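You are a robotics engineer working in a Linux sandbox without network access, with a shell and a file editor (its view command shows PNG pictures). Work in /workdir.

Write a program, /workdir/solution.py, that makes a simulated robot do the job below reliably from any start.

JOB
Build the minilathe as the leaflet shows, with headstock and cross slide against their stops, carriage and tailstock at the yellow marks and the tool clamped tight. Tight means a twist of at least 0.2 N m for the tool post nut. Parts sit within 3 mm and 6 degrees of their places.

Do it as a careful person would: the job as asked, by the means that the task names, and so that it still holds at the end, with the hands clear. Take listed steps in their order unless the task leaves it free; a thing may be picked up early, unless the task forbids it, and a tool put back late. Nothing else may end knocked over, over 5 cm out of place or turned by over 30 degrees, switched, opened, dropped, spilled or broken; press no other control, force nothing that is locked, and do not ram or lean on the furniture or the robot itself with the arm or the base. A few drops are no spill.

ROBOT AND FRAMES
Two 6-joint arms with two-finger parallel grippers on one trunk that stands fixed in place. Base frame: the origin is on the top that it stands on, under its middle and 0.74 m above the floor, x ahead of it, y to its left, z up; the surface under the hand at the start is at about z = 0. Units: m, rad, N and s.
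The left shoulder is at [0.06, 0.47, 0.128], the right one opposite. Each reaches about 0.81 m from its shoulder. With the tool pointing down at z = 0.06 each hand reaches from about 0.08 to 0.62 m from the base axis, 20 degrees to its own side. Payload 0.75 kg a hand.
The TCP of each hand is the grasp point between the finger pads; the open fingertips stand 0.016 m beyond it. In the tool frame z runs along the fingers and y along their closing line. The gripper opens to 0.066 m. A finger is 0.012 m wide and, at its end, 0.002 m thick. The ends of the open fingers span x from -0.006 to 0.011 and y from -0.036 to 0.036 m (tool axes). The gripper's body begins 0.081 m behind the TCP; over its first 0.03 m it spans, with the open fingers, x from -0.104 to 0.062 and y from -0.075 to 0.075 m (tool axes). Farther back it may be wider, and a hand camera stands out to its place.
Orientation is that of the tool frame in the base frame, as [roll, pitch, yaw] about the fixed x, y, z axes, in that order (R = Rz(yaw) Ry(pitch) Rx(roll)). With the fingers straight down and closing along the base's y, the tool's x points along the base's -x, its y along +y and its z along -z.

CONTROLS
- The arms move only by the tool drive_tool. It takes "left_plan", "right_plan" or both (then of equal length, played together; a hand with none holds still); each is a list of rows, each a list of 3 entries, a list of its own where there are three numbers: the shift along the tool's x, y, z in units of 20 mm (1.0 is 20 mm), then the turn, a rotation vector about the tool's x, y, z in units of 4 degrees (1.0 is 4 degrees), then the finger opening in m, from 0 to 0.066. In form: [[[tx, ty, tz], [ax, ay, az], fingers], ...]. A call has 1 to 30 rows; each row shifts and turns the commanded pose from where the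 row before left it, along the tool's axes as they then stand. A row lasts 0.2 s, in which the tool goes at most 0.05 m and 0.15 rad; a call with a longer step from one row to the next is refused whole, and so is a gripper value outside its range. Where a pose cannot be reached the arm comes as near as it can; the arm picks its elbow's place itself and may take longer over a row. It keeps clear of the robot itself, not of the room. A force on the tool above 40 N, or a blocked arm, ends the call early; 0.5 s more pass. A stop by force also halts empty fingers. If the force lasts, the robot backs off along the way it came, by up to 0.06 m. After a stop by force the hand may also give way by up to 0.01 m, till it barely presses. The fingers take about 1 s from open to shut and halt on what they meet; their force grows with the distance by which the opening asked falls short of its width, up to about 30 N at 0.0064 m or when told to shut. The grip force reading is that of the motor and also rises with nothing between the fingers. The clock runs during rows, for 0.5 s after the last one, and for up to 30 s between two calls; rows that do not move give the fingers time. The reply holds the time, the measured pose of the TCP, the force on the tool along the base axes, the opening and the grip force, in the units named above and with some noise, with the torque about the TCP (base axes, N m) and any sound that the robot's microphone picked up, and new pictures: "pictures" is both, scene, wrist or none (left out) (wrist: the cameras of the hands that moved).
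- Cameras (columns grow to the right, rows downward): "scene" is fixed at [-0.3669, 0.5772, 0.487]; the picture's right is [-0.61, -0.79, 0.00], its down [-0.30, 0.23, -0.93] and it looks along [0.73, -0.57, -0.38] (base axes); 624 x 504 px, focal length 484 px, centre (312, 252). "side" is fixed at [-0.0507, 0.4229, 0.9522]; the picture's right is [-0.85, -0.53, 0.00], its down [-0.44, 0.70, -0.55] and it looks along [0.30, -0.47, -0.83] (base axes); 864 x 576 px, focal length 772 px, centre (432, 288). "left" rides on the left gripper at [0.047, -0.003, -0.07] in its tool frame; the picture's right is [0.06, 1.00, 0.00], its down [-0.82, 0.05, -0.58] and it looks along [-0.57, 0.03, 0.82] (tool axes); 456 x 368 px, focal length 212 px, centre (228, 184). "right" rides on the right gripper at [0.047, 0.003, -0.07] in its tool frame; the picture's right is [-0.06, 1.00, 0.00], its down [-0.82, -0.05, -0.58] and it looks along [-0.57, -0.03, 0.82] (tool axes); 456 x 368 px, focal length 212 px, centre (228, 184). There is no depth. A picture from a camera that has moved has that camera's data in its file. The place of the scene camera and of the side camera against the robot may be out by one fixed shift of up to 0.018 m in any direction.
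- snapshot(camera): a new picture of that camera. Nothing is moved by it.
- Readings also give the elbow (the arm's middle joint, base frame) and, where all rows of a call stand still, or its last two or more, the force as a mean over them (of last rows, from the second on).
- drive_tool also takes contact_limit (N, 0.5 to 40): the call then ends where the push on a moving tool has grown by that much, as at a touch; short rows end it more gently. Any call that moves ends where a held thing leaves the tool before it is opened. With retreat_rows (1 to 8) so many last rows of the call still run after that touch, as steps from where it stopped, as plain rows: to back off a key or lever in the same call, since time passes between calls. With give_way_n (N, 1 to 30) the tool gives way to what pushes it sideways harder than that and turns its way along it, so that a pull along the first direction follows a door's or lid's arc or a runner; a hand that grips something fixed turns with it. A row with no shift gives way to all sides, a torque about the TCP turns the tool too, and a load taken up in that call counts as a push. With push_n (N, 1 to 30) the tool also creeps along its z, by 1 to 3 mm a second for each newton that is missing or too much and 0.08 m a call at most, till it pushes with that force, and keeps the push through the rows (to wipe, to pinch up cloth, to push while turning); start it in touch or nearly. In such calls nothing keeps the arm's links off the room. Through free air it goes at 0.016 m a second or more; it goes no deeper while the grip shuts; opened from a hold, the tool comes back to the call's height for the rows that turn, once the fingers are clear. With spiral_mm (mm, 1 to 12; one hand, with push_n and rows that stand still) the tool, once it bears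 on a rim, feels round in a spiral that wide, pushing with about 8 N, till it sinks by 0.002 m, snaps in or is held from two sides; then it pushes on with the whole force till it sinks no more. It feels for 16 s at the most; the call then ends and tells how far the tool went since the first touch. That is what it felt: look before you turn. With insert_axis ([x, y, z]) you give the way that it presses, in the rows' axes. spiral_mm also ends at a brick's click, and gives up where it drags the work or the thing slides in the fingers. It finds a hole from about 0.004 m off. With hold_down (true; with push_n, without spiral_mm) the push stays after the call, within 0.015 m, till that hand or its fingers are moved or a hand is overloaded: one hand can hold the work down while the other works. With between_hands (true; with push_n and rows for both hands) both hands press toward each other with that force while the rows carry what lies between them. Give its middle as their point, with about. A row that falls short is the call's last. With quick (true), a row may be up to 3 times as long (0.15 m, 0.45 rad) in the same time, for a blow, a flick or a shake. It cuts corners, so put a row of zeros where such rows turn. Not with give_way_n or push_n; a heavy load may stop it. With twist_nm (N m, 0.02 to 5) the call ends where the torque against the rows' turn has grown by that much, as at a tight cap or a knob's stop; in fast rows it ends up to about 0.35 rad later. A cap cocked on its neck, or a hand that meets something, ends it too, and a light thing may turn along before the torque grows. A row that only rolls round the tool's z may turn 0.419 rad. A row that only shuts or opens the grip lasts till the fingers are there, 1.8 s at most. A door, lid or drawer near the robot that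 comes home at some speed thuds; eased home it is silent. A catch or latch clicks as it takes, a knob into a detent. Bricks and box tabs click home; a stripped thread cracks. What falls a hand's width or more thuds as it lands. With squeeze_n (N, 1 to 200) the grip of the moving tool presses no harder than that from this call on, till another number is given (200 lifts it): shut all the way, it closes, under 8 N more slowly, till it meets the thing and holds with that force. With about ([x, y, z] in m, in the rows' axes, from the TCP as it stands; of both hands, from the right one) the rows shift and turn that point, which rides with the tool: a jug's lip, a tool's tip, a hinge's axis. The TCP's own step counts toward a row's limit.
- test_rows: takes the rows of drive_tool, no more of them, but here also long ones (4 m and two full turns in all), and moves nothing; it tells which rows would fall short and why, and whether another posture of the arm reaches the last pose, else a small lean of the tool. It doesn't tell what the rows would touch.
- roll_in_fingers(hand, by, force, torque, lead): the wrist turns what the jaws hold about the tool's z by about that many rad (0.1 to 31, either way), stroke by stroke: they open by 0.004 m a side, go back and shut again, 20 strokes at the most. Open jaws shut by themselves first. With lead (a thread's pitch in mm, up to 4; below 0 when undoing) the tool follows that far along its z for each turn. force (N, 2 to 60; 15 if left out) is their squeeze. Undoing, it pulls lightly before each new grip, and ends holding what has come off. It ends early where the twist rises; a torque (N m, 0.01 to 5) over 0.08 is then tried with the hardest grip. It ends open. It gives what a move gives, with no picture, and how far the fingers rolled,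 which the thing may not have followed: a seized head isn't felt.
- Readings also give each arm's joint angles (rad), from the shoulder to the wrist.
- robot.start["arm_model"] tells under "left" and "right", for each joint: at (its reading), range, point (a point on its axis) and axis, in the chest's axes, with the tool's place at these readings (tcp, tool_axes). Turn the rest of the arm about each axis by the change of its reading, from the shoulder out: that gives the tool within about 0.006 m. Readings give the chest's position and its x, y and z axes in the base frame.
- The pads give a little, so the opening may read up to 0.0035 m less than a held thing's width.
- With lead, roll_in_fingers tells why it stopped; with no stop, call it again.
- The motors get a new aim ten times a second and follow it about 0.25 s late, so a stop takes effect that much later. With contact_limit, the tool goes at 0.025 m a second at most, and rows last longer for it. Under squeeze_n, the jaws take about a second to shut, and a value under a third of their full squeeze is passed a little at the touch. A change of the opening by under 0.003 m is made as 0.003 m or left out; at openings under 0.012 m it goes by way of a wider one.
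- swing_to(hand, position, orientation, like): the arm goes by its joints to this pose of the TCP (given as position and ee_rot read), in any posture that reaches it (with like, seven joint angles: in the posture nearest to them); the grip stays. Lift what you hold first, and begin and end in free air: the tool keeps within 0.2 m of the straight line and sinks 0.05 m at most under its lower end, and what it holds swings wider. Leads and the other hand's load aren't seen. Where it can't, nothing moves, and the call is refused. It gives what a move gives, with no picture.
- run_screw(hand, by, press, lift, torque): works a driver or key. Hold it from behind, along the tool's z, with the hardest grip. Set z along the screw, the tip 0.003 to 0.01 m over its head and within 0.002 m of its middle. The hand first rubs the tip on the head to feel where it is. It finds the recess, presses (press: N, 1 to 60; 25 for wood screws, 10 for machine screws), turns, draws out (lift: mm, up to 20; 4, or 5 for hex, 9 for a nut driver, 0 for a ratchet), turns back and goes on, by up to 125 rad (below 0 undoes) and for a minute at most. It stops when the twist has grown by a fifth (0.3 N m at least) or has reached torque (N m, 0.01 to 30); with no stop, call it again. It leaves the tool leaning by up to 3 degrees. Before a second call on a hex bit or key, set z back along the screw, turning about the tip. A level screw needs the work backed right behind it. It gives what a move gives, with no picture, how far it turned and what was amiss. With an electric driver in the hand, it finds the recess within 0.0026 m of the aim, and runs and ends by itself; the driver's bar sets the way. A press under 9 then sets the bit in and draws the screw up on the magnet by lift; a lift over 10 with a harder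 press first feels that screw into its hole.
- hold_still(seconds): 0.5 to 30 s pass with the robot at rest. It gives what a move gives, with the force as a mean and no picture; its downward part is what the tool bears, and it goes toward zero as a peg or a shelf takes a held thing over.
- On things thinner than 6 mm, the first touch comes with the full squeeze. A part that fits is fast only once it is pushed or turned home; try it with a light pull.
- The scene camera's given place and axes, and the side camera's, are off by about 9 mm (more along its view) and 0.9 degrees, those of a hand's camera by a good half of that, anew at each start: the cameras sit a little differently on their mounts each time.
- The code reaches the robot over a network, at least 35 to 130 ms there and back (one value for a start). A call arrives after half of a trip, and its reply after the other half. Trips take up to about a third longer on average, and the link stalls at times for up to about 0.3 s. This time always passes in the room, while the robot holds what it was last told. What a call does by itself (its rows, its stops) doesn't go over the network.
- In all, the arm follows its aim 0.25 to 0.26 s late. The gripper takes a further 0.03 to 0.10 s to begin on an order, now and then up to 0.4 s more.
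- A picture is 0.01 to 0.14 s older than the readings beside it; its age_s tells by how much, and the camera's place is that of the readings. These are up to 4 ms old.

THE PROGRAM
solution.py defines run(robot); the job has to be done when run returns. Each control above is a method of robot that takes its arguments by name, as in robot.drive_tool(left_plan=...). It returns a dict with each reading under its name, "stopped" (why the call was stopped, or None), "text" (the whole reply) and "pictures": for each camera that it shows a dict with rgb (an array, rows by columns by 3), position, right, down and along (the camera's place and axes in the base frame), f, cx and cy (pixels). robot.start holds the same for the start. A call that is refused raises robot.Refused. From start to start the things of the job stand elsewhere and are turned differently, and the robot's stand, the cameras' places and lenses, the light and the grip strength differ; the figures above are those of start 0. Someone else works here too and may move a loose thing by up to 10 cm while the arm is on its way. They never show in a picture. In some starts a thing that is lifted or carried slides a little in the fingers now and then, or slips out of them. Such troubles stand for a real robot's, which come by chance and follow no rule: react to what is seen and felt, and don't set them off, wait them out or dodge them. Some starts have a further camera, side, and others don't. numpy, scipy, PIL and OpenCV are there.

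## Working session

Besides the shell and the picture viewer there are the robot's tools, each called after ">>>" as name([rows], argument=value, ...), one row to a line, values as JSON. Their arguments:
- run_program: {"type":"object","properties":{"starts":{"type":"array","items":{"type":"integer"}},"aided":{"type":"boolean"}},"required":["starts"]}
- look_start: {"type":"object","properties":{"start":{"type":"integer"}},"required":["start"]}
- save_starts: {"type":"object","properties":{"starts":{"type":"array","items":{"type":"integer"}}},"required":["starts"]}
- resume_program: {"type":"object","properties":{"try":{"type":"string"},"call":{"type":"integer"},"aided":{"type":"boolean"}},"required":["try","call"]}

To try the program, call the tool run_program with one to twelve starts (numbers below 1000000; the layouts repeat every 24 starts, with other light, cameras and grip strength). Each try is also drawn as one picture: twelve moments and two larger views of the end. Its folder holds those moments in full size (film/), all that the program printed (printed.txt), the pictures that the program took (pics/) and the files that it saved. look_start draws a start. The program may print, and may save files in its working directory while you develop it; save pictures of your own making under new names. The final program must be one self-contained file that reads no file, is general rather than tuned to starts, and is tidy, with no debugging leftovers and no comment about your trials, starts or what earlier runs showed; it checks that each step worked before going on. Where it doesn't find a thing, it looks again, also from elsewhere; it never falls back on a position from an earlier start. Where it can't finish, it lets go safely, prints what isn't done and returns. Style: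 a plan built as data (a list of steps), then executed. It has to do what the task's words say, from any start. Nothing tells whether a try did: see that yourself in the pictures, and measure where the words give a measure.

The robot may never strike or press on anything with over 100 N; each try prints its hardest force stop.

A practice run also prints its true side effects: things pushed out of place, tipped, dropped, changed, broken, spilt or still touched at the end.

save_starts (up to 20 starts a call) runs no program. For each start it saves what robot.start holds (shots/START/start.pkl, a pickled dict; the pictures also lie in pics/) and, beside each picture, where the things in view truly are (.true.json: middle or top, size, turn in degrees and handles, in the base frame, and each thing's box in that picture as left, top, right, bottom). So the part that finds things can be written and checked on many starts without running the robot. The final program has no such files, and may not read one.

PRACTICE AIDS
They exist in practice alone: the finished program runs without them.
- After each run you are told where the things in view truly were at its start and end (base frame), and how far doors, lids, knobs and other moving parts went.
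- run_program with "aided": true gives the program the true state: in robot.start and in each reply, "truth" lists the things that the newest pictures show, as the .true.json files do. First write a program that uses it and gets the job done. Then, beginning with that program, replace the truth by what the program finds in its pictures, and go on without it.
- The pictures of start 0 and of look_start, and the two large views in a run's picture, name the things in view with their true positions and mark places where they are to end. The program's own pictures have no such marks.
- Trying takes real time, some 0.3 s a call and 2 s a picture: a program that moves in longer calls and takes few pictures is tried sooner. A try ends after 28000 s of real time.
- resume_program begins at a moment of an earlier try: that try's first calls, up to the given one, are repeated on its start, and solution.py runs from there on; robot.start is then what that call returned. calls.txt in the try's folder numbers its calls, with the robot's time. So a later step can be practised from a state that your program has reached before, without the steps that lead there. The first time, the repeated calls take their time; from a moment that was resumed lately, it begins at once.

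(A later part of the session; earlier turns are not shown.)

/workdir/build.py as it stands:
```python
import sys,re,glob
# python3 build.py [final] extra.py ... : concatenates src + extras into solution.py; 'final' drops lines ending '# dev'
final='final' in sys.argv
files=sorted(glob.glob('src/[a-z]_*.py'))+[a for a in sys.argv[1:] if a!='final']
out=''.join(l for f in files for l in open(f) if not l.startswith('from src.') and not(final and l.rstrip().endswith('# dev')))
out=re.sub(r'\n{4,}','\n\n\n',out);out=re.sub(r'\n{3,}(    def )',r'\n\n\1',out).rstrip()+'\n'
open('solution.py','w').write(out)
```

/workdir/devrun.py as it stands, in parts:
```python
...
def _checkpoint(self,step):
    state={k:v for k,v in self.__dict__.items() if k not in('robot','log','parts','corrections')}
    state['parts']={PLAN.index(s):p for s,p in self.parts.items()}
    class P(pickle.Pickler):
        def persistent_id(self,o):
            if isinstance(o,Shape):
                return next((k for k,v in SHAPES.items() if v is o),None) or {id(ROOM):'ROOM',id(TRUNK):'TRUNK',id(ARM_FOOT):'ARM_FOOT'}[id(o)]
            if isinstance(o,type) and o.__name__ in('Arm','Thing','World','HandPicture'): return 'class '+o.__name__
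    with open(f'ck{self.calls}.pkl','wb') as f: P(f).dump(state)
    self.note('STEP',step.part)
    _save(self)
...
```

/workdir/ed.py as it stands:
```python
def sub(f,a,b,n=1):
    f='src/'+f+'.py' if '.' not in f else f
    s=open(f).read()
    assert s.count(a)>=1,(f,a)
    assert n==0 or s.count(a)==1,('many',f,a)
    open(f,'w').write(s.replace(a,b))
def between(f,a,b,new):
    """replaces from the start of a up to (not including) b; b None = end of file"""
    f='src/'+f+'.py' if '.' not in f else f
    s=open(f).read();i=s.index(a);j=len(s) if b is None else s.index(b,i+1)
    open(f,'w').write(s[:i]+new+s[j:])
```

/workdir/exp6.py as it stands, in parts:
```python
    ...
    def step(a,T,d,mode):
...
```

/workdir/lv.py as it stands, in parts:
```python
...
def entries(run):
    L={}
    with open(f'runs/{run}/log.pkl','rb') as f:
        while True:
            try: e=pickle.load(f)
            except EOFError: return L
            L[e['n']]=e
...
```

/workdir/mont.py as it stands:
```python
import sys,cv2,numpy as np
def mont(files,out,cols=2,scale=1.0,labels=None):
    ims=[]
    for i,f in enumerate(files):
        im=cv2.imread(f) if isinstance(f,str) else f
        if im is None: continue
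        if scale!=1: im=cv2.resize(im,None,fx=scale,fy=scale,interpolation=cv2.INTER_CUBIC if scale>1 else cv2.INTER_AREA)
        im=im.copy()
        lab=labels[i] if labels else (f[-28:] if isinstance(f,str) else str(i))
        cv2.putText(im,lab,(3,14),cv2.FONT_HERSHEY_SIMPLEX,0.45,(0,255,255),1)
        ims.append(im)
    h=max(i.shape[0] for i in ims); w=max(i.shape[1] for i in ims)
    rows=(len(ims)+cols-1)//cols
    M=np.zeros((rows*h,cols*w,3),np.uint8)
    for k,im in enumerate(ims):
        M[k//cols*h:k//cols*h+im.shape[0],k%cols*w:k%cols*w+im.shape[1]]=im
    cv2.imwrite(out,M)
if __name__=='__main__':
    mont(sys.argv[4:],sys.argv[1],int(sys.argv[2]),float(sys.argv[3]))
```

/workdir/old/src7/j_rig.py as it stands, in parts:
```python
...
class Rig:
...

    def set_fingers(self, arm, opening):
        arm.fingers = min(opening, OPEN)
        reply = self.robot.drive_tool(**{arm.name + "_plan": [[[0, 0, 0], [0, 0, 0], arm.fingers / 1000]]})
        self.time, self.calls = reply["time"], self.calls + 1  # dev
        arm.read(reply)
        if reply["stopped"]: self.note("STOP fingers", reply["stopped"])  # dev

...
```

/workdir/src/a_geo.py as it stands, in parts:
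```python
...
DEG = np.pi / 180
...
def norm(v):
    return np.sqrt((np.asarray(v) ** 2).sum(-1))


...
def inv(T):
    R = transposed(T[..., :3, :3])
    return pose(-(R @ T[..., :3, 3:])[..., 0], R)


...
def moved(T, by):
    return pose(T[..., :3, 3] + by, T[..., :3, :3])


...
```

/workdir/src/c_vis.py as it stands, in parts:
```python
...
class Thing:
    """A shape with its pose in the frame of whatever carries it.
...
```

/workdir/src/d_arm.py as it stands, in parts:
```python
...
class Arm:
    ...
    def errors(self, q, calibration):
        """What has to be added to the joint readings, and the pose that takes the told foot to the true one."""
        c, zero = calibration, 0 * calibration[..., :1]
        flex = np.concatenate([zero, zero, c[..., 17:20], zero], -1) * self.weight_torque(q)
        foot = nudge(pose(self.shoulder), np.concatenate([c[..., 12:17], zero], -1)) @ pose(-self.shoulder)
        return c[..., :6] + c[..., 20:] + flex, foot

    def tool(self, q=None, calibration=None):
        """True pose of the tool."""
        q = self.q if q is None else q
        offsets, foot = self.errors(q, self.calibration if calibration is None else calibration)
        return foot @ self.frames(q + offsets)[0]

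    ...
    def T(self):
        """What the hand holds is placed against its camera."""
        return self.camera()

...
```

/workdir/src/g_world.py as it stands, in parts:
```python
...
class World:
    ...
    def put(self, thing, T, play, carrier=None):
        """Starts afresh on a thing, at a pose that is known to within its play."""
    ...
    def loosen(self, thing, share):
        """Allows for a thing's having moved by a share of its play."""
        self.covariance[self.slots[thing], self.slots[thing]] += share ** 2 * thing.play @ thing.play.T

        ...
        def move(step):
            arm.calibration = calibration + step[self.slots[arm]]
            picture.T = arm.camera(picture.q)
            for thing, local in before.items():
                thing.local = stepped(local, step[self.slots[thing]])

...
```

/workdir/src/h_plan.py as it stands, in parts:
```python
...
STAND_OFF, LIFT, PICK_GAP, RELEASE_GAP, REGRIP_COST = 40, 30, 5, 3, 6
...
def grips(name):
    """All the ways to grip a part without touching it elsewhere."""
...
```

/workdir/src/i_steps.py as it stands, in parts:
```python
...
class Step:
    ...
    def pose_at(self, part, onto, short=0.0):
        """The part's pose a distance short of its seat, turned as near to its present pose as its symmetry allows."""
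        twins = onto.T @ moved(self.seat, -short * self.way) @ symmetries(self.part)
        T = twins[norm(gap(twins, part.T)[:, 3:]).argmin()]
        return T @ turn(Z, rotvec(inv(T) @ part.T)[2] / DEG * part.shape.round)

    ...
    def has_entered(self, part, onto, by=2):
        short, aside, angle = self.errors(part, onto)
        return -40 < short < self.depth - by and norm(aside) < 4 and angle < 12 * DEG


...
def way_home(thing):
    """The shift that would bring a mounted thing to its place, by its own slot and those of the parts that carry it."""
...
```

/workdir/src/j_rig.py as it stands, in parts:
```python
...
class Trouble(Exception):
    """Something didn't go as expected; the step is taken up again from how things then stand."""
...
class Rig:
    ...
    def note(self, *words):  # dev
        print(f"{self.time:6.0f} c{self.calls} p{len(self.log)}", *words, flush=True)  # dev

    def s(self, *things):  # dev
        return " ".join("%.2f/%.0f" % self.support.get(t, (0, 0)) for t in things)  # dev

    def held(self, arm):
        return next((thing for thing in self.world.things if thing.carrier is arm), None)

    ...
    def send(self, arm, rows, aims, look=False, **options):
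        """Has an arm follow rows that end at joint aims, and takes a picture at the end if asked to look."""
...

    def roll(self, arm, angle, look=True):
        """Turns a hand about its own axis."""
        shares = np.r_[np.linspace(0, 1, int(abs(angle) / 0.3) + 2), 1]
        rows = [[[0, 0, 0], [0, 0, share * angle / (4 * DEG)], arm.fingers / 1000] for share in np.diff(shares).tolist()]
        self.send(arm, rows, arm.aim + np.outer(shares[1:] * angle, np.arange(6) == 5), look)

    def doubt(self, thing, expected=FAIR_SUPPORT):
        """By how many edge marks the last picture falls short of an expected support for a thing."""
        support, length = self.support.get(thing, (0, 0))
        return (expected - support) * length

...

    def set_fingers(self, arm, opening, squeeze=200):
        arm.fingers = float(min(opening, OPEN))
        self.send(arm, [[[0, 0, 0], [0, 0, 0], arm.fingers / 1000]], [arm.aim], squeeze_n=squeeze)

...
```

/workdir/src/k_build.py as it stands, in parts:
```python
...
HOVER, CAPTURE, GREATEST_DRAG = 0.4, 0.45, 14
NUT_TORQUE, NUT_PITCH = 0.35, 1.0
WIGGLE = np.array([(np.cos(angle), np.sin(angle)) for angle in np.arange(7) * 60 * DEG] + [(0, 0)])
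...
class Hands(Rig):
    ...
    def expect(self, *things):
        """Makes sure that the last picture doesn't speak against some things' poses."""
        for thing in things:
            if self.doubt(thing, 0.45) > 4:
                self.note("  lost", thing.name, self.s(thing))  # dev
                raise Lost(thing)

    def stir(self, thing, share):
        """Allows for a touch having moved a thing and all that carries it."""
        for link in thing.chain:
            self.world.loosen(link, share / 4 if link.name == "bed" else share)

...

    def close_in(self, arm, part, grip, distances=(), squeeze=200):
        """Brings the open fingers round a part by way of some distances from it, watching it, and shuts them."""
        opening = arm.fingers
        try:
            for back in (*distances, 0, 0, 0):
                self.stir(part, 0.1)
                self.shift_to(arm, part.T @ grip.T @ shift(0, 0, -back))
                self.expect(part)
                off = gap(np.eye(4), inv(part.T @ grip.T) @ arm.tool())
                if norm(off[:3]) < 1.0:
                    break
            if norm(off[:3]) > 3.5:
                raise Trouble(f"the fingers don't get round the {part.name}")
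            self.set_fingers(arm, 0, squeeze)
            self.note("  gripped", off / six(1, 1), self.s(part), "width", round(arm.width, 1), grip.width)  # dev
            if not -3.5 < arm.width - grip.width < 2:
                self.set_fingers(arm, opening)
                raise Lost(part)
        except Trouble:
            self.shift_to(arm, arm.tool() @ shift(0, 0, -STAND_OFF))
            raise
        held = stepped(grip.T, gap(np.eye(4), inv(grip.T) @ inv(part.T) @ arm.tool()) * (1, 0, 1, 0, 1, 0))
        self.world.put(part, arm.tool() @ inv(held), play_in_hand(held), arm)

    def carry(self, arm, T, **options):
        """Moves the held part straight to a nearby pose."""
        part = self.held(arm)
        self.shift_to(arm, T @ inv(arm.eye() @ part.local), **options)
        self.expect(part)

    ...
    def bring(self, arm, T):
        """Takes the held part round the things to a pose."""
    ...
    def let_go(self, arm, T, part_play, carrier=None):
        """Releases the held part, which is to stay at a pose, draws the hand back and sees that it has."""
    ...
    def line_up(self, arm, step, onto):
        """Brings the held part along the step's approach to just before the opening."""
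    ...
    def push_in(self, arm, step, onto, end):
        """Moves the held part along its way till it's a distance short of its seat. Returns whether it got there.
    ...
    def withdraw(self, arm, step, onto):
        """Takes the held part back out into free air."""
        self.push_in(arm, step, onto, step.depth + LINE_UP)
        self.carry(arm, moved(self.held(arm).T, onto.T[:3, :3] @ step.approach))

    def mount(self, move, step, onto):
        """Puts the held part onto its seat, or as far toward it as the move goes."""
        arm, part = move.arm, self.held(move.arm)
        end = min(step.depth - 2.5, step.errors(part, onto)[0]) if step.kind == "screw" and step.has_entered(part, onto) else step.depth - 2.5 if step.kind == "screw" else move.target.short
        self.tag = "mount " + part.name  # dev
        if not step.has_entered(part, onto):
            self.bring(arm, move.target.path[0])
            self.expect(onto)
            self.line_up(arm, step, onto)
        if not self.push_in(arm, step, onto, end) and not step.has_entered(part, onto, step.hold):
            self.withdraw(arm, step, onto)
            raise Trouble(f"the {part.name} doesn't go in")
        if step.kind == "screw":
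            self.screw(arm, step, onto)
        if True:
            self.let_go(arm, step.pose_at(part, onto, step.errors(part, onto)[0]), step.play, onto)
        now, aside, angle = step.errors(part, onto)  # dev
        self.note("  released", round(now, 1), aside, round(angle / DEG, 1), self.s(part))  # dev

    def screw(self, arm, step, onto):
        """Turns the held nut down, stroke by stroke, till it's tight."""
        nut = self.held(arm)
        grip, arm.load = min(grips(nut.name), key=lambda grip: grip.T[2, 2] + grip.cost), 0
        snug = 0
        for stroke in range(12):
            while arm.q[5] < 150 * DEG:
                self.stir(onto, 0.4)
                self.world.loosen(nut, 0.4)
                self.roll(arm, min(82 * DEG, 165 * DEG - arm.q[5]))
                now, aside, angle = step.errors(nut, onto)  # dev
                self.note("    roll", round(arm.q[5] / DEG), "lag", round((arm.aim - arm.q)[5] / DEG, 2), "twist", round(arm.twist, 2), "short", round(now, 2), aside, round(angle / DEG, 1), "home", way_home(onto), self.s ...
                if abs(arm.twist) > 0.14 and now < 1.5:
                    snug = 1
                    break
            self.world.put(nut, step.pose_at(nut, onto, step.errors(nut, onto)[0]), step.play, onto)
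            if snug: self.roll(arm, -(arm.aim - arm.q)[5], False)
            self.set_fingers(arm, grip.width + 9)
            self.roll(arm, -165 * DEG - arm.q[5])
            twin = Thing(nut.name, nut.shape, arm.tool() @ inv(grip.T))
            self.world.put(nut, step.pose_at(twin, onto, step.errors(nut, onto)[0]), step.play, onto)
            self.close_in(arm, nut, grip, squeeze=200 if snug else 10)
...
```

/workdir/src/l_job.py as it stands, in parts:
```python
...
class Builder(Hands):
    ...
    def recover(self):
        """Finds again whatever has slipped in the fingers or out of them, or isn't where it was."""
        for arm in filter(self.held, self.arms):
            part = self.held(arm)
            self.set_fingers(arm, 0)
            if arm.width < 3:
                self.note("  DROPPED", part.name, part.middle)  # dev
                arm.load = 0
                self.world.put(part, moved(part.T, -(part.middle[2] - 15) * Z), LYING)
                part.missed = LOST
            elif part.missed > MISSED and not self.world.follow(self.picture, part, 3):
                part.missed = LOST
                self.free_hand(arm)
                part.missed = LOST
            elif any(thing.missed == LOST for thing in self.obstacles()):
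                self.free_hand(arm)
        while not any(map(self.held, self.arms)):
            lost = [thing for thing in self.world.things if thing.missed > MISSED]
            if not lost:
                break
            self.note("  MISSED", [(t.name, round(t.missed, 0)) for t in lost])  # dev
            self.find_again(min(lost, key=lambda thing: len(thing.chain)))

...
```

View /workdir/v/a.png

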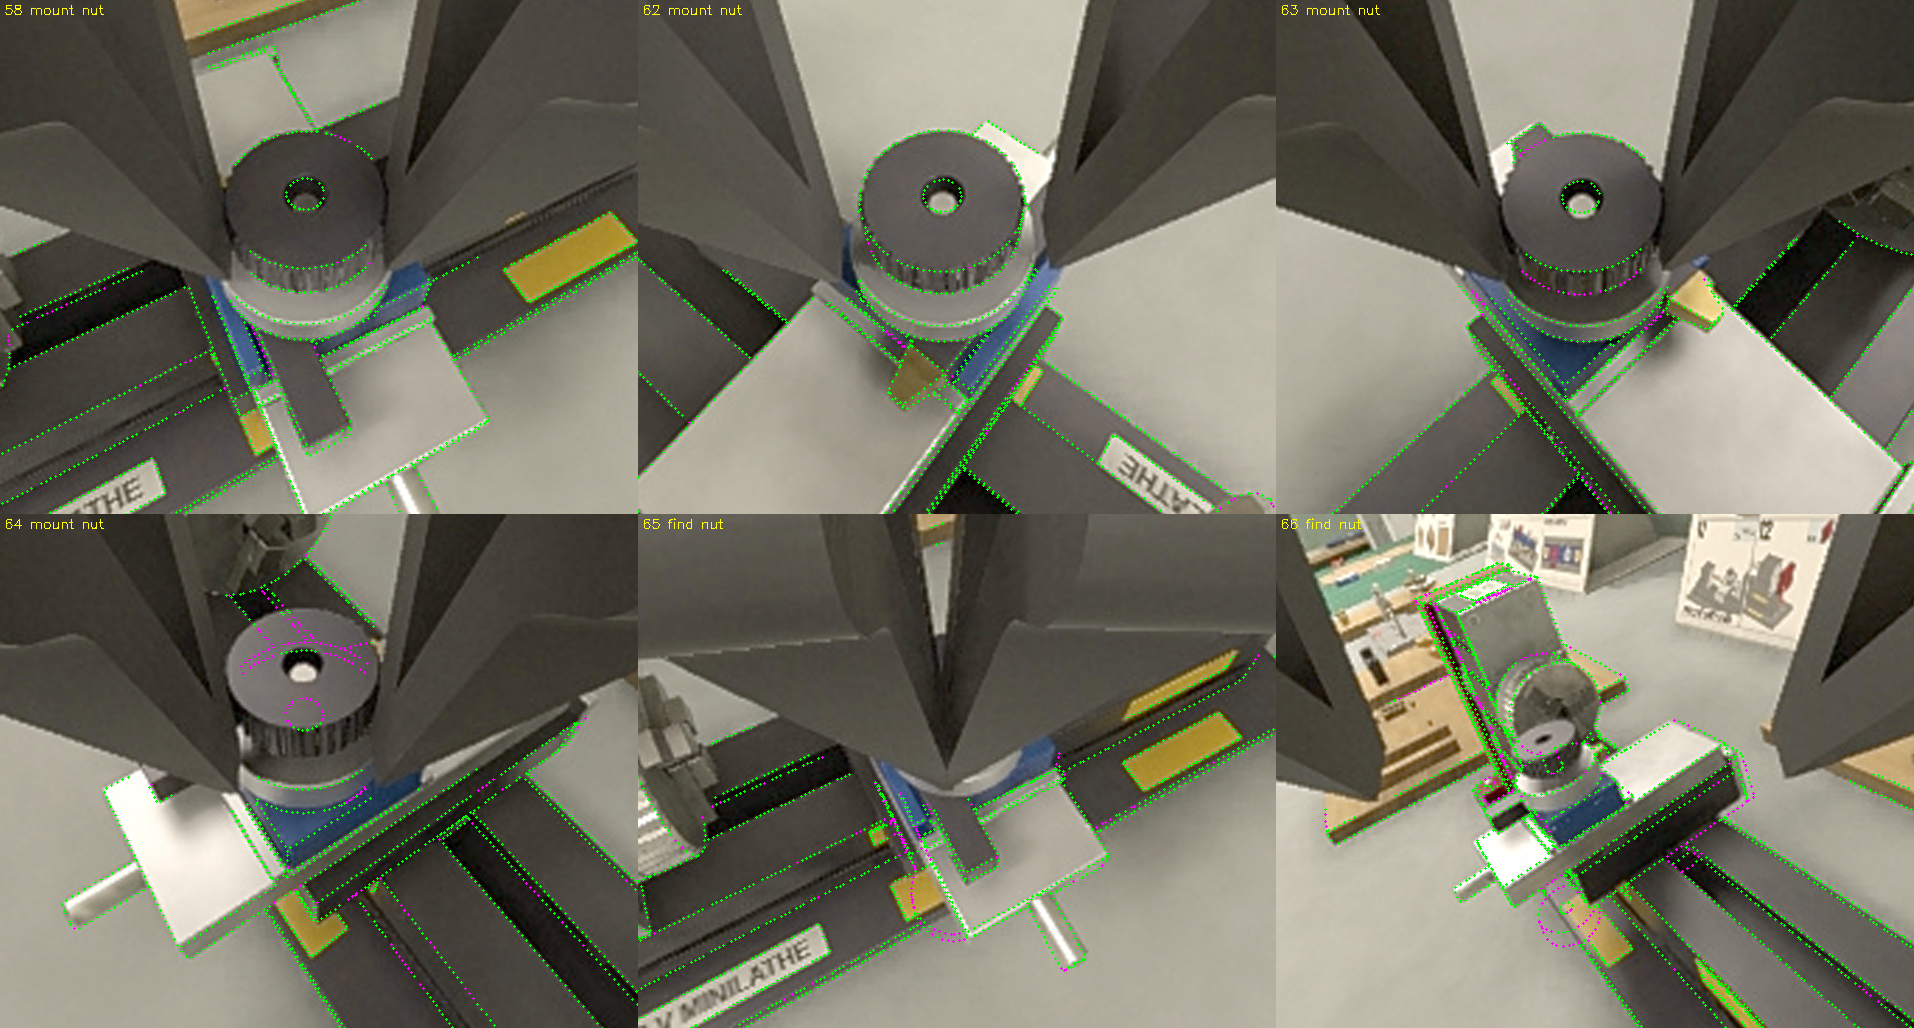

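```bash
cd /workdir && python3 - <<'E'
from ed import *
between('j_rig','    def roll(self','    def doubt(','''    def roll(self, arm, angle, rate=0.3, look=True, **options):
        """Turns a hand about its own axis, by at most a rate in each row."""
        shares = np.r_[np.linspace(0, 1, int(abs(angle) / rate) + 2), 1]
        rows = [[[0, 0, 0], [0, 0, share * float(angle) / (4 * DEG)], arm.fingers / 1000] for share in np.diff(shares).tolist()]
        self.send(arm, rows, arm.aim + np.outer(shares[1:] * angle, np.arange(6) == 5), look, **options)

''')
sub('j_rig','def set_fingers(self, arm, opening, squeeze=200):','def set_fingers(self, arm, opening):')
sub('j_rig',', squeeze_n=squeeze)',')')
sub('k_build','distances=(), squeeze=200)','distances=())')
sub('k_build','self.set_fingers(arm, 0, squeeze)','self.set_fingers(arm, 0)')
between('k_build','    def mount(self',None,'''    def mount(self, move, step, onto):
        """Puts the held part onto its seat, or as far toward it as the move goes."""
        arm, part = move.arm, self.held(move.arm)
        self.tag = "mount " + part.name  # dev
        if not step.has_entered(part, onto):
            self.bring(arm, move.target.path[0])
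            self.expect(onto)
            self.line_up(arm, step, onto)
        end = min(step.depth - 2.5, step.errors(part, onto)[0]) if step.kind == "screw" else move.target.short
        if not self.push_in(arm, step, onto, end) and not step.has_entered(part, onto, step.hold):
            self.withdraw(arm, step, onto)
            raise Trouble(f"the {part.name} doesn't go in")
        if step.kind == "screw":
            self.screw(arm, step, onto)
        self.let_go(arm, step.pose_at(part, onto, step.errors(part, onto)[0]), step.play, onto)
        now, aside, angle = step.errors(part, onto)  # dev
        self.note("  released", round(now, 1), aside, round(angle / DEG, 1), self.s(part))  # dev

    def steer_home(self, arm, onto):
        """By the part that is held on them, draws the parts under it back to their places."""
        for _ in range(3):
            if norm(way_home(onto)) > 0.7:
                self.stir(onto, 0.5)
                self.carry(arm, moved(self.held(arm).T, way_home(onto)), learn=0)
                self.note("    steered", way_home(onto))  # dev

    def stroke(self, arm, step, onto):
        """Turns the held nut as far as the wrist goes, slowly near its seat. Returns whether it has met the seat."""
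        nut = self.held(arm)
        while arm.q[5] < WRIST_TURN - 15 * DEG:
            self.stir(onto, 0.4)
            self.world.loosen(nut, 0.4)
            near = step.errors(nut, onto)[0] < 1.8
            try:
                self.roll(arm, min(80 * DEG, WRIST_TURN - arm.q[5]), 0.05 if near else 0.25, twist_nm=SNUG if near else 2 * SNUG)
            except Trouble:
                self.note("    seated?", round(arm.q[5] / DEG), "twist", round(arm.twist, 2), round(arm.width, 1))  # dev
                if arm.width < 3:
                    raise
                return True
            now, aside, angle = step.errors(nut, onto)  # dev
            self.note("    roll", round(arm.q[5] / DEG), "lag", round((arm.aim - arm.q)[5] / DEG, 2), "twist", round(arm.twist, 2), "short", round(now, 2), aside, round(angle / DEG, 1), "home", way_home(onto), self.s(nut, onto), round(arm.width, 1))  # dev
            self.expect(nut)
        return False

    def wind_back(self, arm, step, onto):
        """Lets go of the nut, turns the wrist back and grips the nut again."""
        nut = self.held(arm)
        grip = min(grips(nut.name), key=lambda grip: grip.T[2, 2] + grip.cost)
        self.world.put(nut, step.pose_at(nut, onto, step.errors(nut, onto)[0]), step.play, onto)
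        self.set_fingers(arm, grip.width + 2 * PICK_GAP)
        self.roll(arm, -WRIST_TURN - arm.q[5])
        turned = Thing(nut.name, nut.shape, arm.tool() @ inv(grip.T))
        self.world.put(nut, step.pose_at(turned, onto, step.errors(nut, onto)[0]), step.play, onto)
        self.close_in(arm, nut, grip)

    def screw(self, arm, step, onto):
        """Turns the held nut down, stroke by stroke, and then on by degrees till the wrist's torque shows it tight."""
        nut, arm.load = self.held(arm), 0
        for _ in range(14):
            self.checkpoint(step)  # dev
            seated = self.stroke(arm, step, onto)
            self.wind_back(arm, step, onto)
            self.steer_home(arm, onto)
            if seated:
                self.checkpoint(step)  # dev
                for _ in range(60):
                    self.roll(arm, 1 * DEG, look=False)
                    self.note("    tighten", round(arm.q[5] / DEG, 1), "lag", round((arm.aim - arm.q)[5] / DEG, 2), "twist", round(arm.twist, 2), round(arm.width, 1))  # dev
                    if arm.twist > TIGHT:
                        self.roll(arm, arm.q[5] - arm.aim[5])
                        self.tight = step.errors(nut, onto)[0] < 1.5
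                        return
''')
sub('k_build','NUT_TORQUE, NUT_PITCH = 0.35, 1.0','WRIST_TURN, SNUG, TIGHT = 160 * DEG, 0.12, 0.42')
sub('devrun.py',"    self.note('STEP',step.part)","    self.note('STEP',step.part)")
E
python3 build.py devrun.py && python3 -c "import solution"
```

```text
(no output)
```

>>> resume_program(try="022_start0", call=393)

```text
start 0: the program ran to its end; ended at 2120 s after 382 calls; force stops 0; side effects: none; picture: runs/024_start0/film.png
truly, at the start (base frame, m): lathe bed middle [0.332, -0.104, 0.026], turned -90.0 degrees; headstock middle [0.367, -0.346, 0.05], turned 64.0 degrees; spindle gear middle [0.271, 0.255, 0.033], turned -86.0 degrees; motor unit middle [0.431, 0.109, 0.032], turned -88.0 degrees; gear guard middle [0.384, 0.25, 0.078], turned -93.0 degrees; lathe chuck middle [0.31, 0.191, 0.035], turned -100.0 degrees; carriage middle [0.223, -0.362, 0.029], turned -155.0 degrees; cross slide middle [0.146, 0.173, 0.028], turned -95.0 degrees; tool post middle [0.162, -0.07, 0.006], turned 40.0 degrees; turning tool middle [0.473, -0.154, 0.023], turned -91.0 degrees; clamp ring middle [0.48, -0.065, 0.016], turned -146.0 degrees; tailstock middle [0.42, -0.492, 0.046], turned -89.0 degrees; tail centre middle [0.349, -0.477, 0.028], turned 91.0 degrees; end stop middle [0.321, -0.572, 0.021], turned -117.0 degrees; handwheel middle [0.233, 0.197, 0.029], turned -93.0 degrees; handwheel middle [0.259, -0.445, 0.029], turned -94.0 degrees
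truly, at the end (base frame, m): lathe bed middle [0.3, -0.08, 0.026], turned -105.0 degrees; headstock middle [0.326, 0.016, 0.071], turned -104.0 degrees; motor unit middle [0.328, 0.023, 0.12], turned -104.0 degrees; gear guard middle [0.334, 0.051, 0.075], turned -105.0 degrees; lathe chuck middle [0.316, -0.023, 0.082], turned -14.0 degrees; carriage middle [0.298, -0.085, 0.049], turned -104.0 degrees; cross slide middle [0.277, -0.08, 0.074], turned -104.0 degrees; tool post middle [0.273, -0.079, 0.076], turned -104.0 degrees; turning tool middle [0.273, -0.069, 0.078], turned -105.0 degrees; clamp ring middle [0.273, -0.079, 0.086], turned -99.0 degrees; tailstock middle [0.42, -0.492, 0.046], turned -89.0 degrees; tail centre middle [0.349, -0.477, 0.028], turned 91.0 degrees; end stop middle [0.321, -0.572, 0.021], turned -117.0 degrees; handwheel middle [0.233, 0.197, 0.03], turned -93.0 degrees; handwheel middle [0.259, -0.445, 0.029], turned -96.0 degrees; tool post nut middle [0.273, -0.079, 0.096], turned -92.0 degrees
.31 0.8 ] 0.7 0 bias [0.05 0.21 0.56] onto [ 0.17 -2.39  0.17] 0.73/227 0.87/114
  1721 c669 p172     push 2.2 -> 0.7 [0.02 0.09 0.36] 0.6 0 bias [0.04 0.16 0.48] onto [ 0.09 -3.05  0.23] 0.72/226 0.92/110
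  1722 c670 p173     push 1.5 -> 0.8 [-0.02 -0.09  0.31] 0.7 1 bias [0.02 0.06 0.41] onto [ 0.03 -3.38  0.3 ] 0.73/228 0.90/113
  1727 c674 p175   released 0.5 [0.02 0.1  0.  ] 0.3 0.78/222
  1727 c674 p175 STEP headstock
  1727 c674 p175  plan headstock right cost 21.2 stop 0 w 45 tilt 15 15
  1741 c677 p176   standoff right [ 1.09  1.33  0.7   0.06 -0.04  0.2 ] 0.00/0
  1751 c684 p182   gripped [-0.28  0.4   0.57 -0.02 -0.14 -0.09] 0.00/0 width 45.7 45.4
  1751 c684 p182  plan headstock right cost 9.2 stop 0 w 46 tilt 15 15
  1752 c685 p183     push 5.3 -> 1.3 [ 1.03 -0.26  0.03] 0.4 0 bias [ 0.41 -0.11  0.25] onto [ 0.02  0.   -0.  ] 0.00/0 0.00/0
  1753 c686 p184     push 2.1 -> 1.1 [ 0.82 -0.21 -0.02] 0.3 1 bias [ 0.57 -0.15  0.14] onto [ 0.03  0.02 -0.  ] 0.00/0 0.00/0
  1756 c687 p185     push 1.9 -> 0.8 [ 0.77 -0.2   0.08] 0.3 2 bias [ 0.65 -0.17  0.12] onto [-0.01 -0.    0.  ] 0.00/0 0.00/0
  1763 c692 p188   released 1.0 [ 0.49 -0.12 -0.14] 0.3 0.00/0
  1763 c692 p188 STEP carriage
  1773 c695 p190   inspected carriage -1.6 [ 0.39 -0.1   0.4 ] 0.5 -1.9 [ 0.33 -0.08  0.08] 0.3 0.89/84
  1773 c695 p190  plan carriage right cost 7.9 mark 0 w 44 tilt 45 45
  1781 c697 p191   standoff right [-1.81  0.57 -1.11 -0.02  0.66  0.05] 0.87/113
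  1789 c703 p196   gripped [-0.36  0.43  0.06 -0.03  0.08  0.03] 0.74/111 width 43.7 43.7
  1789 c703 p196  plan carriage right cost 4.5 mark 0 w 44 tilt 45 45
  1790 c704 p197     push -2.6 -> -2.5 [-0.52  0.13  0.89] 2.1 1 bias [-0.21  0.05  0.6 ] onto [ 0.   -0.05  0.  ] 0.78/99 0.92/212
  1792 c705 p198     push -2.5 -> -0.4 [-0.74  0.19  0.85] 0.7 0 bias [-0.42  0.11  0.7 ] onto [ 0.   -0.08  0.  ] 0.74/99 0.93/265
  1799 c710 p201   released 0.1 [-0.26  0.07  0.22] 0.5 0.92/101
  1799 c710 p201 STEP post
  1961 c744 p229 rough []
post: no post is to be seen
  1961 c744 p229 STEP post
  2120 c775 p257 rough []
post: no post is to be seen
  2120 c775 p257 LEFT ['post', 'tool', 'ring', 'nut', 'tailstock', 'centre', 'stop', 'wheel', 'wheel']
headstock 0.6 [ 0.58 -0.15  0.15] 0.2
gear 1.0 [ 0.03 -0.01 -0.17] 0.4
chuck 0.6 [ 0.17 -0.04 -0.26] 0.4
motor 0.1 [ 0.21 -0.05  0.  ] 0.8
guard -0.1 [-0.13 -0.65  0.  ] 0.7
carriage -0.0 [-0.35  0.09  0.02] 0.6
slide 0.4 [0.06 0.23 0.35] 0.6
  2120 c775 p257 cpu 154.588058757
```

```bash
cd /workdir && cut -c1-160 runs/024_start0/printed.txt | grep -v "STEP nut" | sed -n '34,150p'
```

```text
  1020 c446 p44     roll 79 lag 0.69 twist 0.06 short 2.78 [-0.02 -0.49 -0.  ] 0.7 home [-0.    0.65  0.  ] 0.89/50 0.98/33 24.7
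  1022 c447 p45     roll 159 lag 0.69 twist 0.05 short 2.89 [-0.59 -0.34  0.01] 0.9 home [ 0.06  0.66 -0.  ] 0.91/52 0.99/33 24.7
  1030 c451 p47   gripped [ 0.49 -0.77  0.3  -0.18 -0.37 -0.27] 0.91/85 width 24.2 25.4
  1031 c452 p48     steered [ 0.01  0.72 -0.  ]
  1032 c453 p49     steered [ 0.1   0.75 -0.  ]
  1033 c454 p50     steered [ 0.18  0.68 -0.  ]
  1035 c455 p51     roll -80 lag 0.54 twist 0.06 short 1.96 [-0.67  0.28 -0.01] 1.3 home [ 0.01  0.37 -0.  ] 0.84/51 0.96/33 24.2
  1038 c456 p52     roll 0 lag 0.73 twist 0.08 short 1.66 [ 0.08  0.51 -0.01] 1.2 home [ 0.12  0.23 -0.  ] 0.88/42 0.98/33 24.2
  1044 c457 p53     roll 80 lag 0.91 twist 0.07 short 1.79 [ 0.1  -0.46  0.  ] 1.1 home [ 0.   -0.26 -0.  ] 0.89/50 0.99/31 24.2
  1051 c458 p54     roll 160 lag 0.72 twist 0.04 short 1.29 [-0.44 -0.81  0.01] 0.9 home [ 0.07 -0.46 -0.  ] 0.92/51 0.99/31 24.2
  1059 c462 p56   gripped [-0.02 -0.01 -0.92  0.24 -0.47  0.24] 0.90/86 width 25.0 25.4
  1061 c463 p57     roll -79 lag 0.35 twist 0.07 short 2.42 [-0.13 -0.62 -0.01] 0.8 home [ 0.21 -0.18 -0.  ] 0.79/50 0.95/33 25.0
  1063 c464 p58     roll 1 lag 0.26 twist 0.06 short 1.88 [-0.18 -0.36 -0.01] 0.5 home [ 0.67 -0.25 -0.  ] 0.86/43 0.97/33 25.0
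  1065 c465 p59     roll 81 lag 0.43 twist 0.04 short 1.91 [-0.54 -0.45 -0.01] 0.7 home [ 0.41 -0.37 -0.  ] 0.84/49 0.98/34 25.0
  1068 c466 p60     roll 160 lag 0.34 twist 0.02 short 1.27 [-0.56 -0.4  -0.01] 0.3 home [ 0.5  -0.13 -0.  ] 0.92/52 0.99/34 25.0
  1076 c470 p62   gripped [ 0.03 -0.5   0.62  0.12 -0.19  0.31] 0.89/86 width 24.5 25.4
  1082 c471 p63     roll -79 lag 0.12 twist 0.08 short 0.75 [-0.23 -0.44 -0.01] 1.4 home [ 0.42 -0.2   0.  ] 0.68/49 0.96/31 24.2
  1089 c472 p64     roll 1 lag 0.31 twist 0.04 short 0.71 [-0.13 -0.41 -0.  ] 1.8 home [ 0.55 -0.16  0.  ] 0.89/40 0.96/31 24.2
  1095 c473 p65     roll 81 lag 0.06 twist 0.02 short 0.76 [-0.56 -0.4  -0.01] 2.3 home [ 0.44 -0.25  0.  ] 0.88/48 0.98/31 24.2
  1102 c474 p66     roll 160 lag -0.15 twist 0.05 short 0.58 [-0.28 -0.04 -0.  ] 2.7 home [ 0.95 -0.17  0.  ] 0.91/51 1.00/31 24.2
  1113 c480 p70   gripped [-1.25  0.46  1.16  0.07 -0.17  0.18] 0.90/87 width 24.6 25.4
  1114 c481 p71     steered [ 0.56 -0.09 -0.  ]
  1120 c482 p72     roll -80 lag -0.1 twist 0.01 short 0.32 [-0.27 -0.19 -0.01] 0.6 home [ 0.05 -0.1  -0.  ] 0.65/49 0.96/33 24.6
  1127 c483 p73     roll 0 lag -0.2 twist 0.03 short 0.16 [ 0.14 -0.42 -0.01] 1.4 home [ 0.36  0.16 -0.  ] 0.88/42 0.98/32 24.6
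  1135 c484 p73 STOP stopped in row 23 (right hand): the torque grew by the amount asked; the commanded pose is now the measured one -0.0001, 0.0001, 0.1279] ch
  1135 c484 p73     seated? 63 twist 0.05 24.6
nut: the fingers don't get round the nut
  1160 c496 p80   inspected nut -0.3 [-0.07 -0.29 -0.01] 0.4 -0.0 [-0.01 -0.22 -0.  ] 0.1 0.95/60
  1160 c496 p80  plan nut right cost 8.3 screw 0 w 25 tilt 1 1
  1171 c498 p81   standoff right [-0.06 -1.56 -3.52 -0.31  0.1  -0.34] 0.92/60
  1178 c503 p85   gripped [-0.63  0.44  0.38 -0.04 -0.16 -0.22] 0.81/79 width 24.8 25.4
  1178 c503 p85  plan nut right cost 6.0 screw 0 w 25 tilt 1 1
  1182 c504 p85 STOP stopped in row 9 (right hand): the torque grew by the amount asked; the commanded pose is now the measured one [-0.0001, 0.0001, 0.1279] ch
  1182 c504 p85     seated? -34 twist 0.02 24.8
  1190 c510 p89   gripped [ 1.03 -0.65 -2.58  0.14  0.17 -0.21] 0.89/83 width 24.2 25.4
  1192 c511 p90     steered [ 1.01  0.03 -0.01]
  1193 c512 p91     steered [ 0.4   0.13 -0.  ]
  1194 c513 p91     tighten -160.1 lag 0.35 twist 0.02 24.2
  1195 c514 p91     tighten -159.7 lag 0.95 twist 0.12 24.2
  1196 c515 p91     tighten -158.9 lag 1.17 twist 0.14 24.2
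  1197 c516 p91     tighten -158.2 lag 1.48 twist 0.15 24.2
  1198 c517 p91     tighten -157.1 lag 1.39 twist 0.17 24.2
  1199 c518 p91     tighten -156.0 lag 1.3 twist 0.17 24.2
  1200 c519 p91     tighten -155.3 lag 1.55 twist 0.22 24.2
  1201 c520 p91     tighten -154.2 lag 1.48 twist 0.18 24.2
  1202 c521 p91     tighten -153.2 lag 1.5 twist 0.19 24.2
  1203 c522 p91     tighten -152.3 lag 1.59 twist 0.21 24.2
  1204 c523 p91     tighten -151.4 lag 1.68 twist 0.16 24.2
  1205 c524 p91     tighten -150.6 lag 1.87 twist 0.27 24.2
  1206 c525 p91     tighten -149.7 lag 1.99 twist 0.31 24.2
  1206 c526 p91     tighten -148.5 lag 1.78 twist 0.24 24.2
  1208 c527 p91     tighten -147.7 lag 2.01 twist 0.27 24.2
  1208 c528 p91     tighten -146.6 lag 1.89 twist 0.23 24.2
  1209 c529 p91     tighten -145.9 lag 2.15 twist 0.34 24.2
  1210 c530 p91     tighten -144.7 lag 1.96 twist 0.26 24.2
  1211 c531 p91     tighten -144.0 lag 2.28 twist 0.36 24.2
  1212 c532 p91     tighten -142.6 lag 1.9 twist 0.26 24.2
  1213 c533 p91     tighten -141.1 lag 1.41 twist 0.21 24.4
  1214 c534 p91     tighten -140.5 lag 1.79 twist 0.24 24.2
  1215 c535 p91     tighten -139.6 lag 1.86 twist 0.24 24.2
  1216 c536 p91     tighten -138.7 lag 2.0 twist 0.25 24.2
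  1217 c537 p91     tighten -137.6 lag 1.89 twist 0.3 24.4
  1218 c538 p91     tighten -136.9 lag 2.18 twist 0.31 24.4
  1219 c539 p91     tighten -135.7 lag 1.99 twist 0.25 24.4
  1220 c540 p91     tighten -135.0 lag 2.26 twist 0.29 24.4
  1221 c541 p91     tighten -134.0 lag 2.32 twist 0.27 24.4
  1222 c542 p91     tighten -133.0 lag 2.3 twist 0.3 24.4
  1223 c543 p91     tighten -131.8 lag 2.07 twist 0.25 24.5
  1224 c544 p91     tighten -131.2 lag 2.51 twist 0.32 24.5
  1225 c545 p91     tighten -129.7 lag 1.98 twist 0.27 24.5
  1226 c546 p91     tighten -129.0 lag 2.29 twist 0.32 24.5
  1227 c547 p91     tighten -128.1 lag 2.41 twist 0.39 24.6
  1228 c548 p91     tighten -126.8 lag 2.09 twist 0.24 24.6
  1229 c549 p91     tighten -126.1 lag 2.41 twist 0.32 24.6
  1230 c550 p91     tighten -124.4 lag 1.68 twist 0.25 24.6
  1231 c551 p91     tighten -123.9 lag 2.18 twist 0.3 24.6
  1232 c552 p91     tighten -123.0 lag 2.3 twist 0.36 24.7
  1233 c553 p91     tighten -121.9 lag 2.22 twist 0.31 24.7
  1234 c554 p91     tighten -120.9 lag 2.21 twist 0.33 24.7
  1235 c555 p91     tighten -118.3 lag 0.59 twist 0.04 24.4
  1236 c556 p91     tighten -117.7 lag 0.99 twist 0.15 24.4
  1237 c557 p91     tighten -117.0 lag 1.3 twist 0.16 24.4
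  1238 c558 p91     tighten -115.4 lag 0.69 twist 0.04 24.1
  1238 c559 p91     tighten -114.8 lag 1.1 twist 0.14 24.0
  1240 c560 p91     tighten -113.7 lag 0.99 twist 0.1 24.0
  1240 c561 p91     tighten -113.0 lag 1.28 twist 0.17 23.9
  1241 c562 p91     tighten -111.9 lag 1.19 twist 0.07 23.9
  1242 c563 p91     tighten -111.1 lag 1.4 twist 0.18 23.8
  1243 c564 p91     tighten -110.4 lag 1.7 twist 0.22 23.8
  1244 c565 p91     tighten -109.4 lag 1.69 twist 0.22 23.8
  1245 c566 p91     tighten -108.6 lag 1.86 twist 0.2 23.8
  1246 c567 p91     tighten -107.5 lag 1.78 twist 0.25 23.8
  1247 c568 p91     tighten -106.7 lag 1.97 twist 0.3 23.8
  1248 c569 p91     tighten -105.1 lag 1.36 twist 0.23 23.5
  1249 c570 p91     tighten -103.3 lag 0.59 twist 0.12 23.3
  1250 c571 p91     tighten -103.1 lag 1.37 twist 0.18 23.3
  1251 c572 p91     tighten -102.1 lag 1.4 twist 0.24 23.3
  1253 c573 p91 STOP stopped in row 8 (right hand): the torque grew by the amount asked; the commanded pose is now the measured one [-0.0001, 0.0001, 0.1279] ch
  1253 c573 p91     seated? -87 twist -0.05 20.5
  1278 c577 p94   lost nut 0.38/85
nut: the nut isn't where it was
  1290 c578 p95   MISSED [('slide', np.float64(133.0)), ('post', np.float64(25.0)), ('nut', inf)]
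  1324 c585 p98   again slide -288 0.63 [-3.14  3.53  0.01  2.69  0.36  4.23]
  1324 c585 p98 rough [[('slide', 274, 0.54)]]
  1353 c589 p101 close slide [242.89 -30.55  24.16] 3 [('slide', -1131, 0.34)]
  1353 c589 p101   MISSED [('bed', np.float64(101.0)), ('guard', np.float64(42.0)), ('headstock', np.float64(33.0)), ('motor', np.float64(32.0)), ('carriage', n
  1512 c621 p129 STEP slide
  1541 c626 p133   followed carriage [ 0.49 91.8 ] 0.83/95 [ 1.29  4.4  -0.1   0.25 -0.61  0.35]
  1573 c632 p139   followed chuck [ 0.4 28.8] 0.82/31 [-1.54 -3.33 -0.05 -0.07 -0.13 -0.59] [-1.2  -3.45 -0.06 -0.07 -0.13 -0.59]
  1674 c652 p157 rough [[('slide', 2278, 0.83)]]
  1693 c655 p160 close slide [237.91 -61.42  72.43] 3 [('slide', 2792, 0.8)]
  1693 c655 p160  plan slide right cost 4.8 stop 0 w 35 tilt 3 1
  1702 c657 p161   standoff right [ 0.73 -1.17 -0.46  0.07 -0.    0.06] 0.78/206
  1709 c662 p165   gripped [ 0.22  0.29 -0.46 -0.07  0.17  0.21] 0.74/233 width 35.8 35.4
  1709 c662 p165  plan slide right cost 3.5 stop 0 w 36 tilt 2 1
  1710 c663 p166     push 40 -> 9.4 [-0.12 -0.45  0.54] 0.7 0 bias [-0.05 -0.18  0.45] onto [ 0.18  0.1  -0.01] 0.72/213 0.87/110
  1712 c664 p167     push 10.2 -> 7.1 [-0.02 -0.09  0.48] 0.7 1 bias [-0.04 -0.14  0.47] onto [ 0.38 -0.05  0.  ] 0.73/224 0.91/142
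```

```bash
cd /workdir && OMP_NUM_THREADS=1 python3 lv.py 024_start0 73 74 76 89 91 92 93 94 -c 4 -S 1.0; python3 - <<'E'
from lv import *
L=entries('024_start0')
for n in range(70,95):
    e=L[n];d={t[0]:t for t in e['things']}
    T=e['tool'];print(n+1,e['call'],'tool-nut',(inv(d['nut'][1])@T)[:3,3].round(1),'q',(e['q']/DEG).round(1),'aim-q',((e['aim']-e['q'])/DEG).round(2),'bed',d['bed'][1][:2,3].round(1),np.round(d['bed'][3] or 0,2))
E
```

```text
71 481 tool-nut [-1.2 -0.1 16.6] q [  54.4   17.3   89.8    2.    73.2 -159.8] aim-q [-0.3  -0.03 -1.1   0.05  0.08 -0.23] bed [ 335.  -101.4] [  0.95 210.9 ]
72 482 tool-nut [-1.  -0.1 16.7] q [ 54.4  17.6  89.4   2.   73.4 -79.9] aim-q [-0.34 -0.29 -0.7   0.03 -0.09 -0.1 ] bed [ 335.1 -101.4] [  0.93 217.8 ]
73 483 tool-nut [-0.9 -0.1 16.5] q [54.3 17.6 89.3  2.  73.4  0.2] aim-q [-0.19 -0.35 -0.6   0.1  -0.09 -0.2 ] bed [ 335.  -101.4] [  0.9 354.2]
74 486 tool-nut [-1.5 -1.2 16.5] q [  54.3   17.7   89.3    1.8   73.2 -159.7] aim-q [-0.01 -0.04  0.06 -0.01  0.22 -0.22] bed [ 334.9 -101.4] [  0.94 193.4 ]
75 487 tool-nut [ 2.7  0.  23.6] q [  53.9   16.7   89.3    2.6   73.1 -160.3] aim-q [-0.05 -0.99  0.02  0.08 -0.07 -0.15] bed [ 334.9 -101.5] [  0.95 184.6 ]
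76 488 tool-nut [ 3.3  1.2 22.3] q [  54.    16.6   89.8    2.6   72.2 -160.4] aim-q [ 0.16  0.38  0.16 -0.09  0.34  0.1 ] bed [ 334.9 -101.5] [  0.94 185.  ]
77 489 tool-nut [ 2.3  0.8 20.8] q [  54.    16.7   90.     2.6   72.2 -160.4] aim-q [ 0.19  0.42  0.18 -0.19  0.5   0.36] bed [ 334.9 -101.5] [  0.95 188.5 ]
78 490 tool-nut [ 2.   0.9 62.7] q [  54.    14.4   85.2    2.6   79.  -160.3] aim-q [-0.   -0.94 -0.54 -0.05  0.35 -0.02] bed [ 334.9 -101.5] [  0.94 215.2 ]
79 494 tool-nut [  7.  -20.   55.7] q [  43.5   16.5   85.3   20.3   81.3 -137.5] aim-q [ 0.03 -1.58 -0.16  0.09  0.11 -0.28] bed [ 334.9 -101.5] [  0.9 339.8]
80 496 tool-nut [-35.3  -0.1  52.1] q [ 60.6  -7.5 122.6 -16.3  33.6 105.5] aim-q [ 0.22 -1.09  0.25 -0.84 -0.72  1.12] bed [ 334.9 -101.5] [  0.94 373.8 ]
81 498 tool-nut [-1.5  0.7 54.6] q [ 54.2  15.4  85.2   1.9  80.  -54.8] aim-q [-0.19 -0.18 -0.94  0.17  0.22 -0.31] bed [ 334.9 -101.4] [  0.94 217.8 ]
82 499 tool-nut [-0.5  0.9 38. ] q [ 54.3  16.3  87.2   1.9  77.1 -55. ] aim-q [ 0.1  -0.14 -0.27  0.07  0.02 -0.13] bed [ 334.9 -101.5] [  0.94 209.4 ]
83 500 tool-nut [ 0.5  0.7 26.3] q [ 54.7  17.   88.4   1.5  75.2 -54.8] aim-q [-0.09 -0.17 -0.15  0.01 -0.09  0.27] bed [ 334.9 -101.5] [  0.93 201.4 ]
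84 501 tool-nut [-0.1  0.  20.1] q [ 54.5  17.4  89.    1.5  74.2 -54.5] aim-q [-0.21 -0.2  -0.17 -0.18 -0.01  0.1 ] bed [ 334.9 -101.4] [  0.93 200.6 ]
85 502 tool-nut [ 0.6  0.4 17.7] q [ 54.8  17.6  89.2   1.1  73.8 -54.5] aim-q [-0.09 -0.17 -0.14 -0.06  0.02 -0.22] bed [ 334.8 -101.4] [  0.91 197.2 ]
86 506 tool-nut [ 0.9  0.3 17.5] q [  54.8   17.6   89.2    1.1   73.8 -159.8] aim-q [-0.01 -0.    0.05  0.02 -0.08 -0.18] bed [ 334.8 -101.4] [  0.95 197.2 ]
87 507 tool-nut [ 1.6  0.4 23.4] q [  54.3   16.9   89.2    1.9   73.6 -160.4] aim-q [-0.22 -1.14  0.25  0.05 -0.2  -0.25] bed [ 334.9 -101.4] [  0.95 186.8 ]
88 508 tool-nut [ 2.2 -0.2 22.2] q [  54.1   16.8   89.5    2.2   73.  -160.7] aim-q [-0.14  0.24  0.51 -0.01 -0.21 -0.06] bed [ 334.9 -101.4] [  0.95 184.  ]
89 509 tool-nut [ 1.   0.7 20.7] q [  54.3   16.9   89.7    2.2   72.9 -160.6] aim-q [ 0.05  0.24  0.53 -0.17 -0.3   0.39] bed [ 334.8 -101.4] [  0.95 190.3 ]
90 511 tool-nut [ 1.2  0.  20.9] q [  54.3   16.9   89.7    2.2   72.9 -160.5] aim-q [-0.29  0.24 -0.43 -0.11 -0.02 -0.17] bed [ 334.8 -101.4] [  0.94 201.4 ]
91 512 tool-nut [ 1.2 -0.  20.9] q [  54.2   16.9   89.6    2.1   72.9 -160.6] aim-q [-0.26  0.22 -0.37 -0.05 -0.03 -0.1 ] bed [ 334.9 -101.4] [  0.95 196.4 ]
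92 575 tool-nut [ 5.6  4.5 24.3] q [  53.6   17.1   89.2    1.9   72.4 -158.9] aim-q [ 0.24  0.01  0.12 -0.03  0.8  -0.79] bed [ 334.8 -101.4] [  0.91 179.6 ]
93 576 tool-nut [ 2.2 -1.  22.2] q [  54.4   17.5   89.1    1.6   73.1 -158.3] aim-q [ 0.17  0.69 -0.36 -0.14  0.56  0.7 ] bed [ 334.8 -101.5] [  0.89 194.6 ]
94 577 tool-nut [ 0.3 -0.2 19.6] q [  54.9   18.3   88.4    0.8   74.7 -157.5] aim-q [ 0.14  0.73 -0.65 -0.14  0.52  0.74] bed [ 334.8 -101.5] [  0.9 205.4]
95 578 tool-nut [-0.7 -1.4 58.6] q [  54.9   16.2   83.9    0.9   81.  -157.6] aim-q [ 0.11 -0.6  -1.12 -0.13  0.9   0.45] bed [ 334.8 -101.4] [  0.9 240.4]
```

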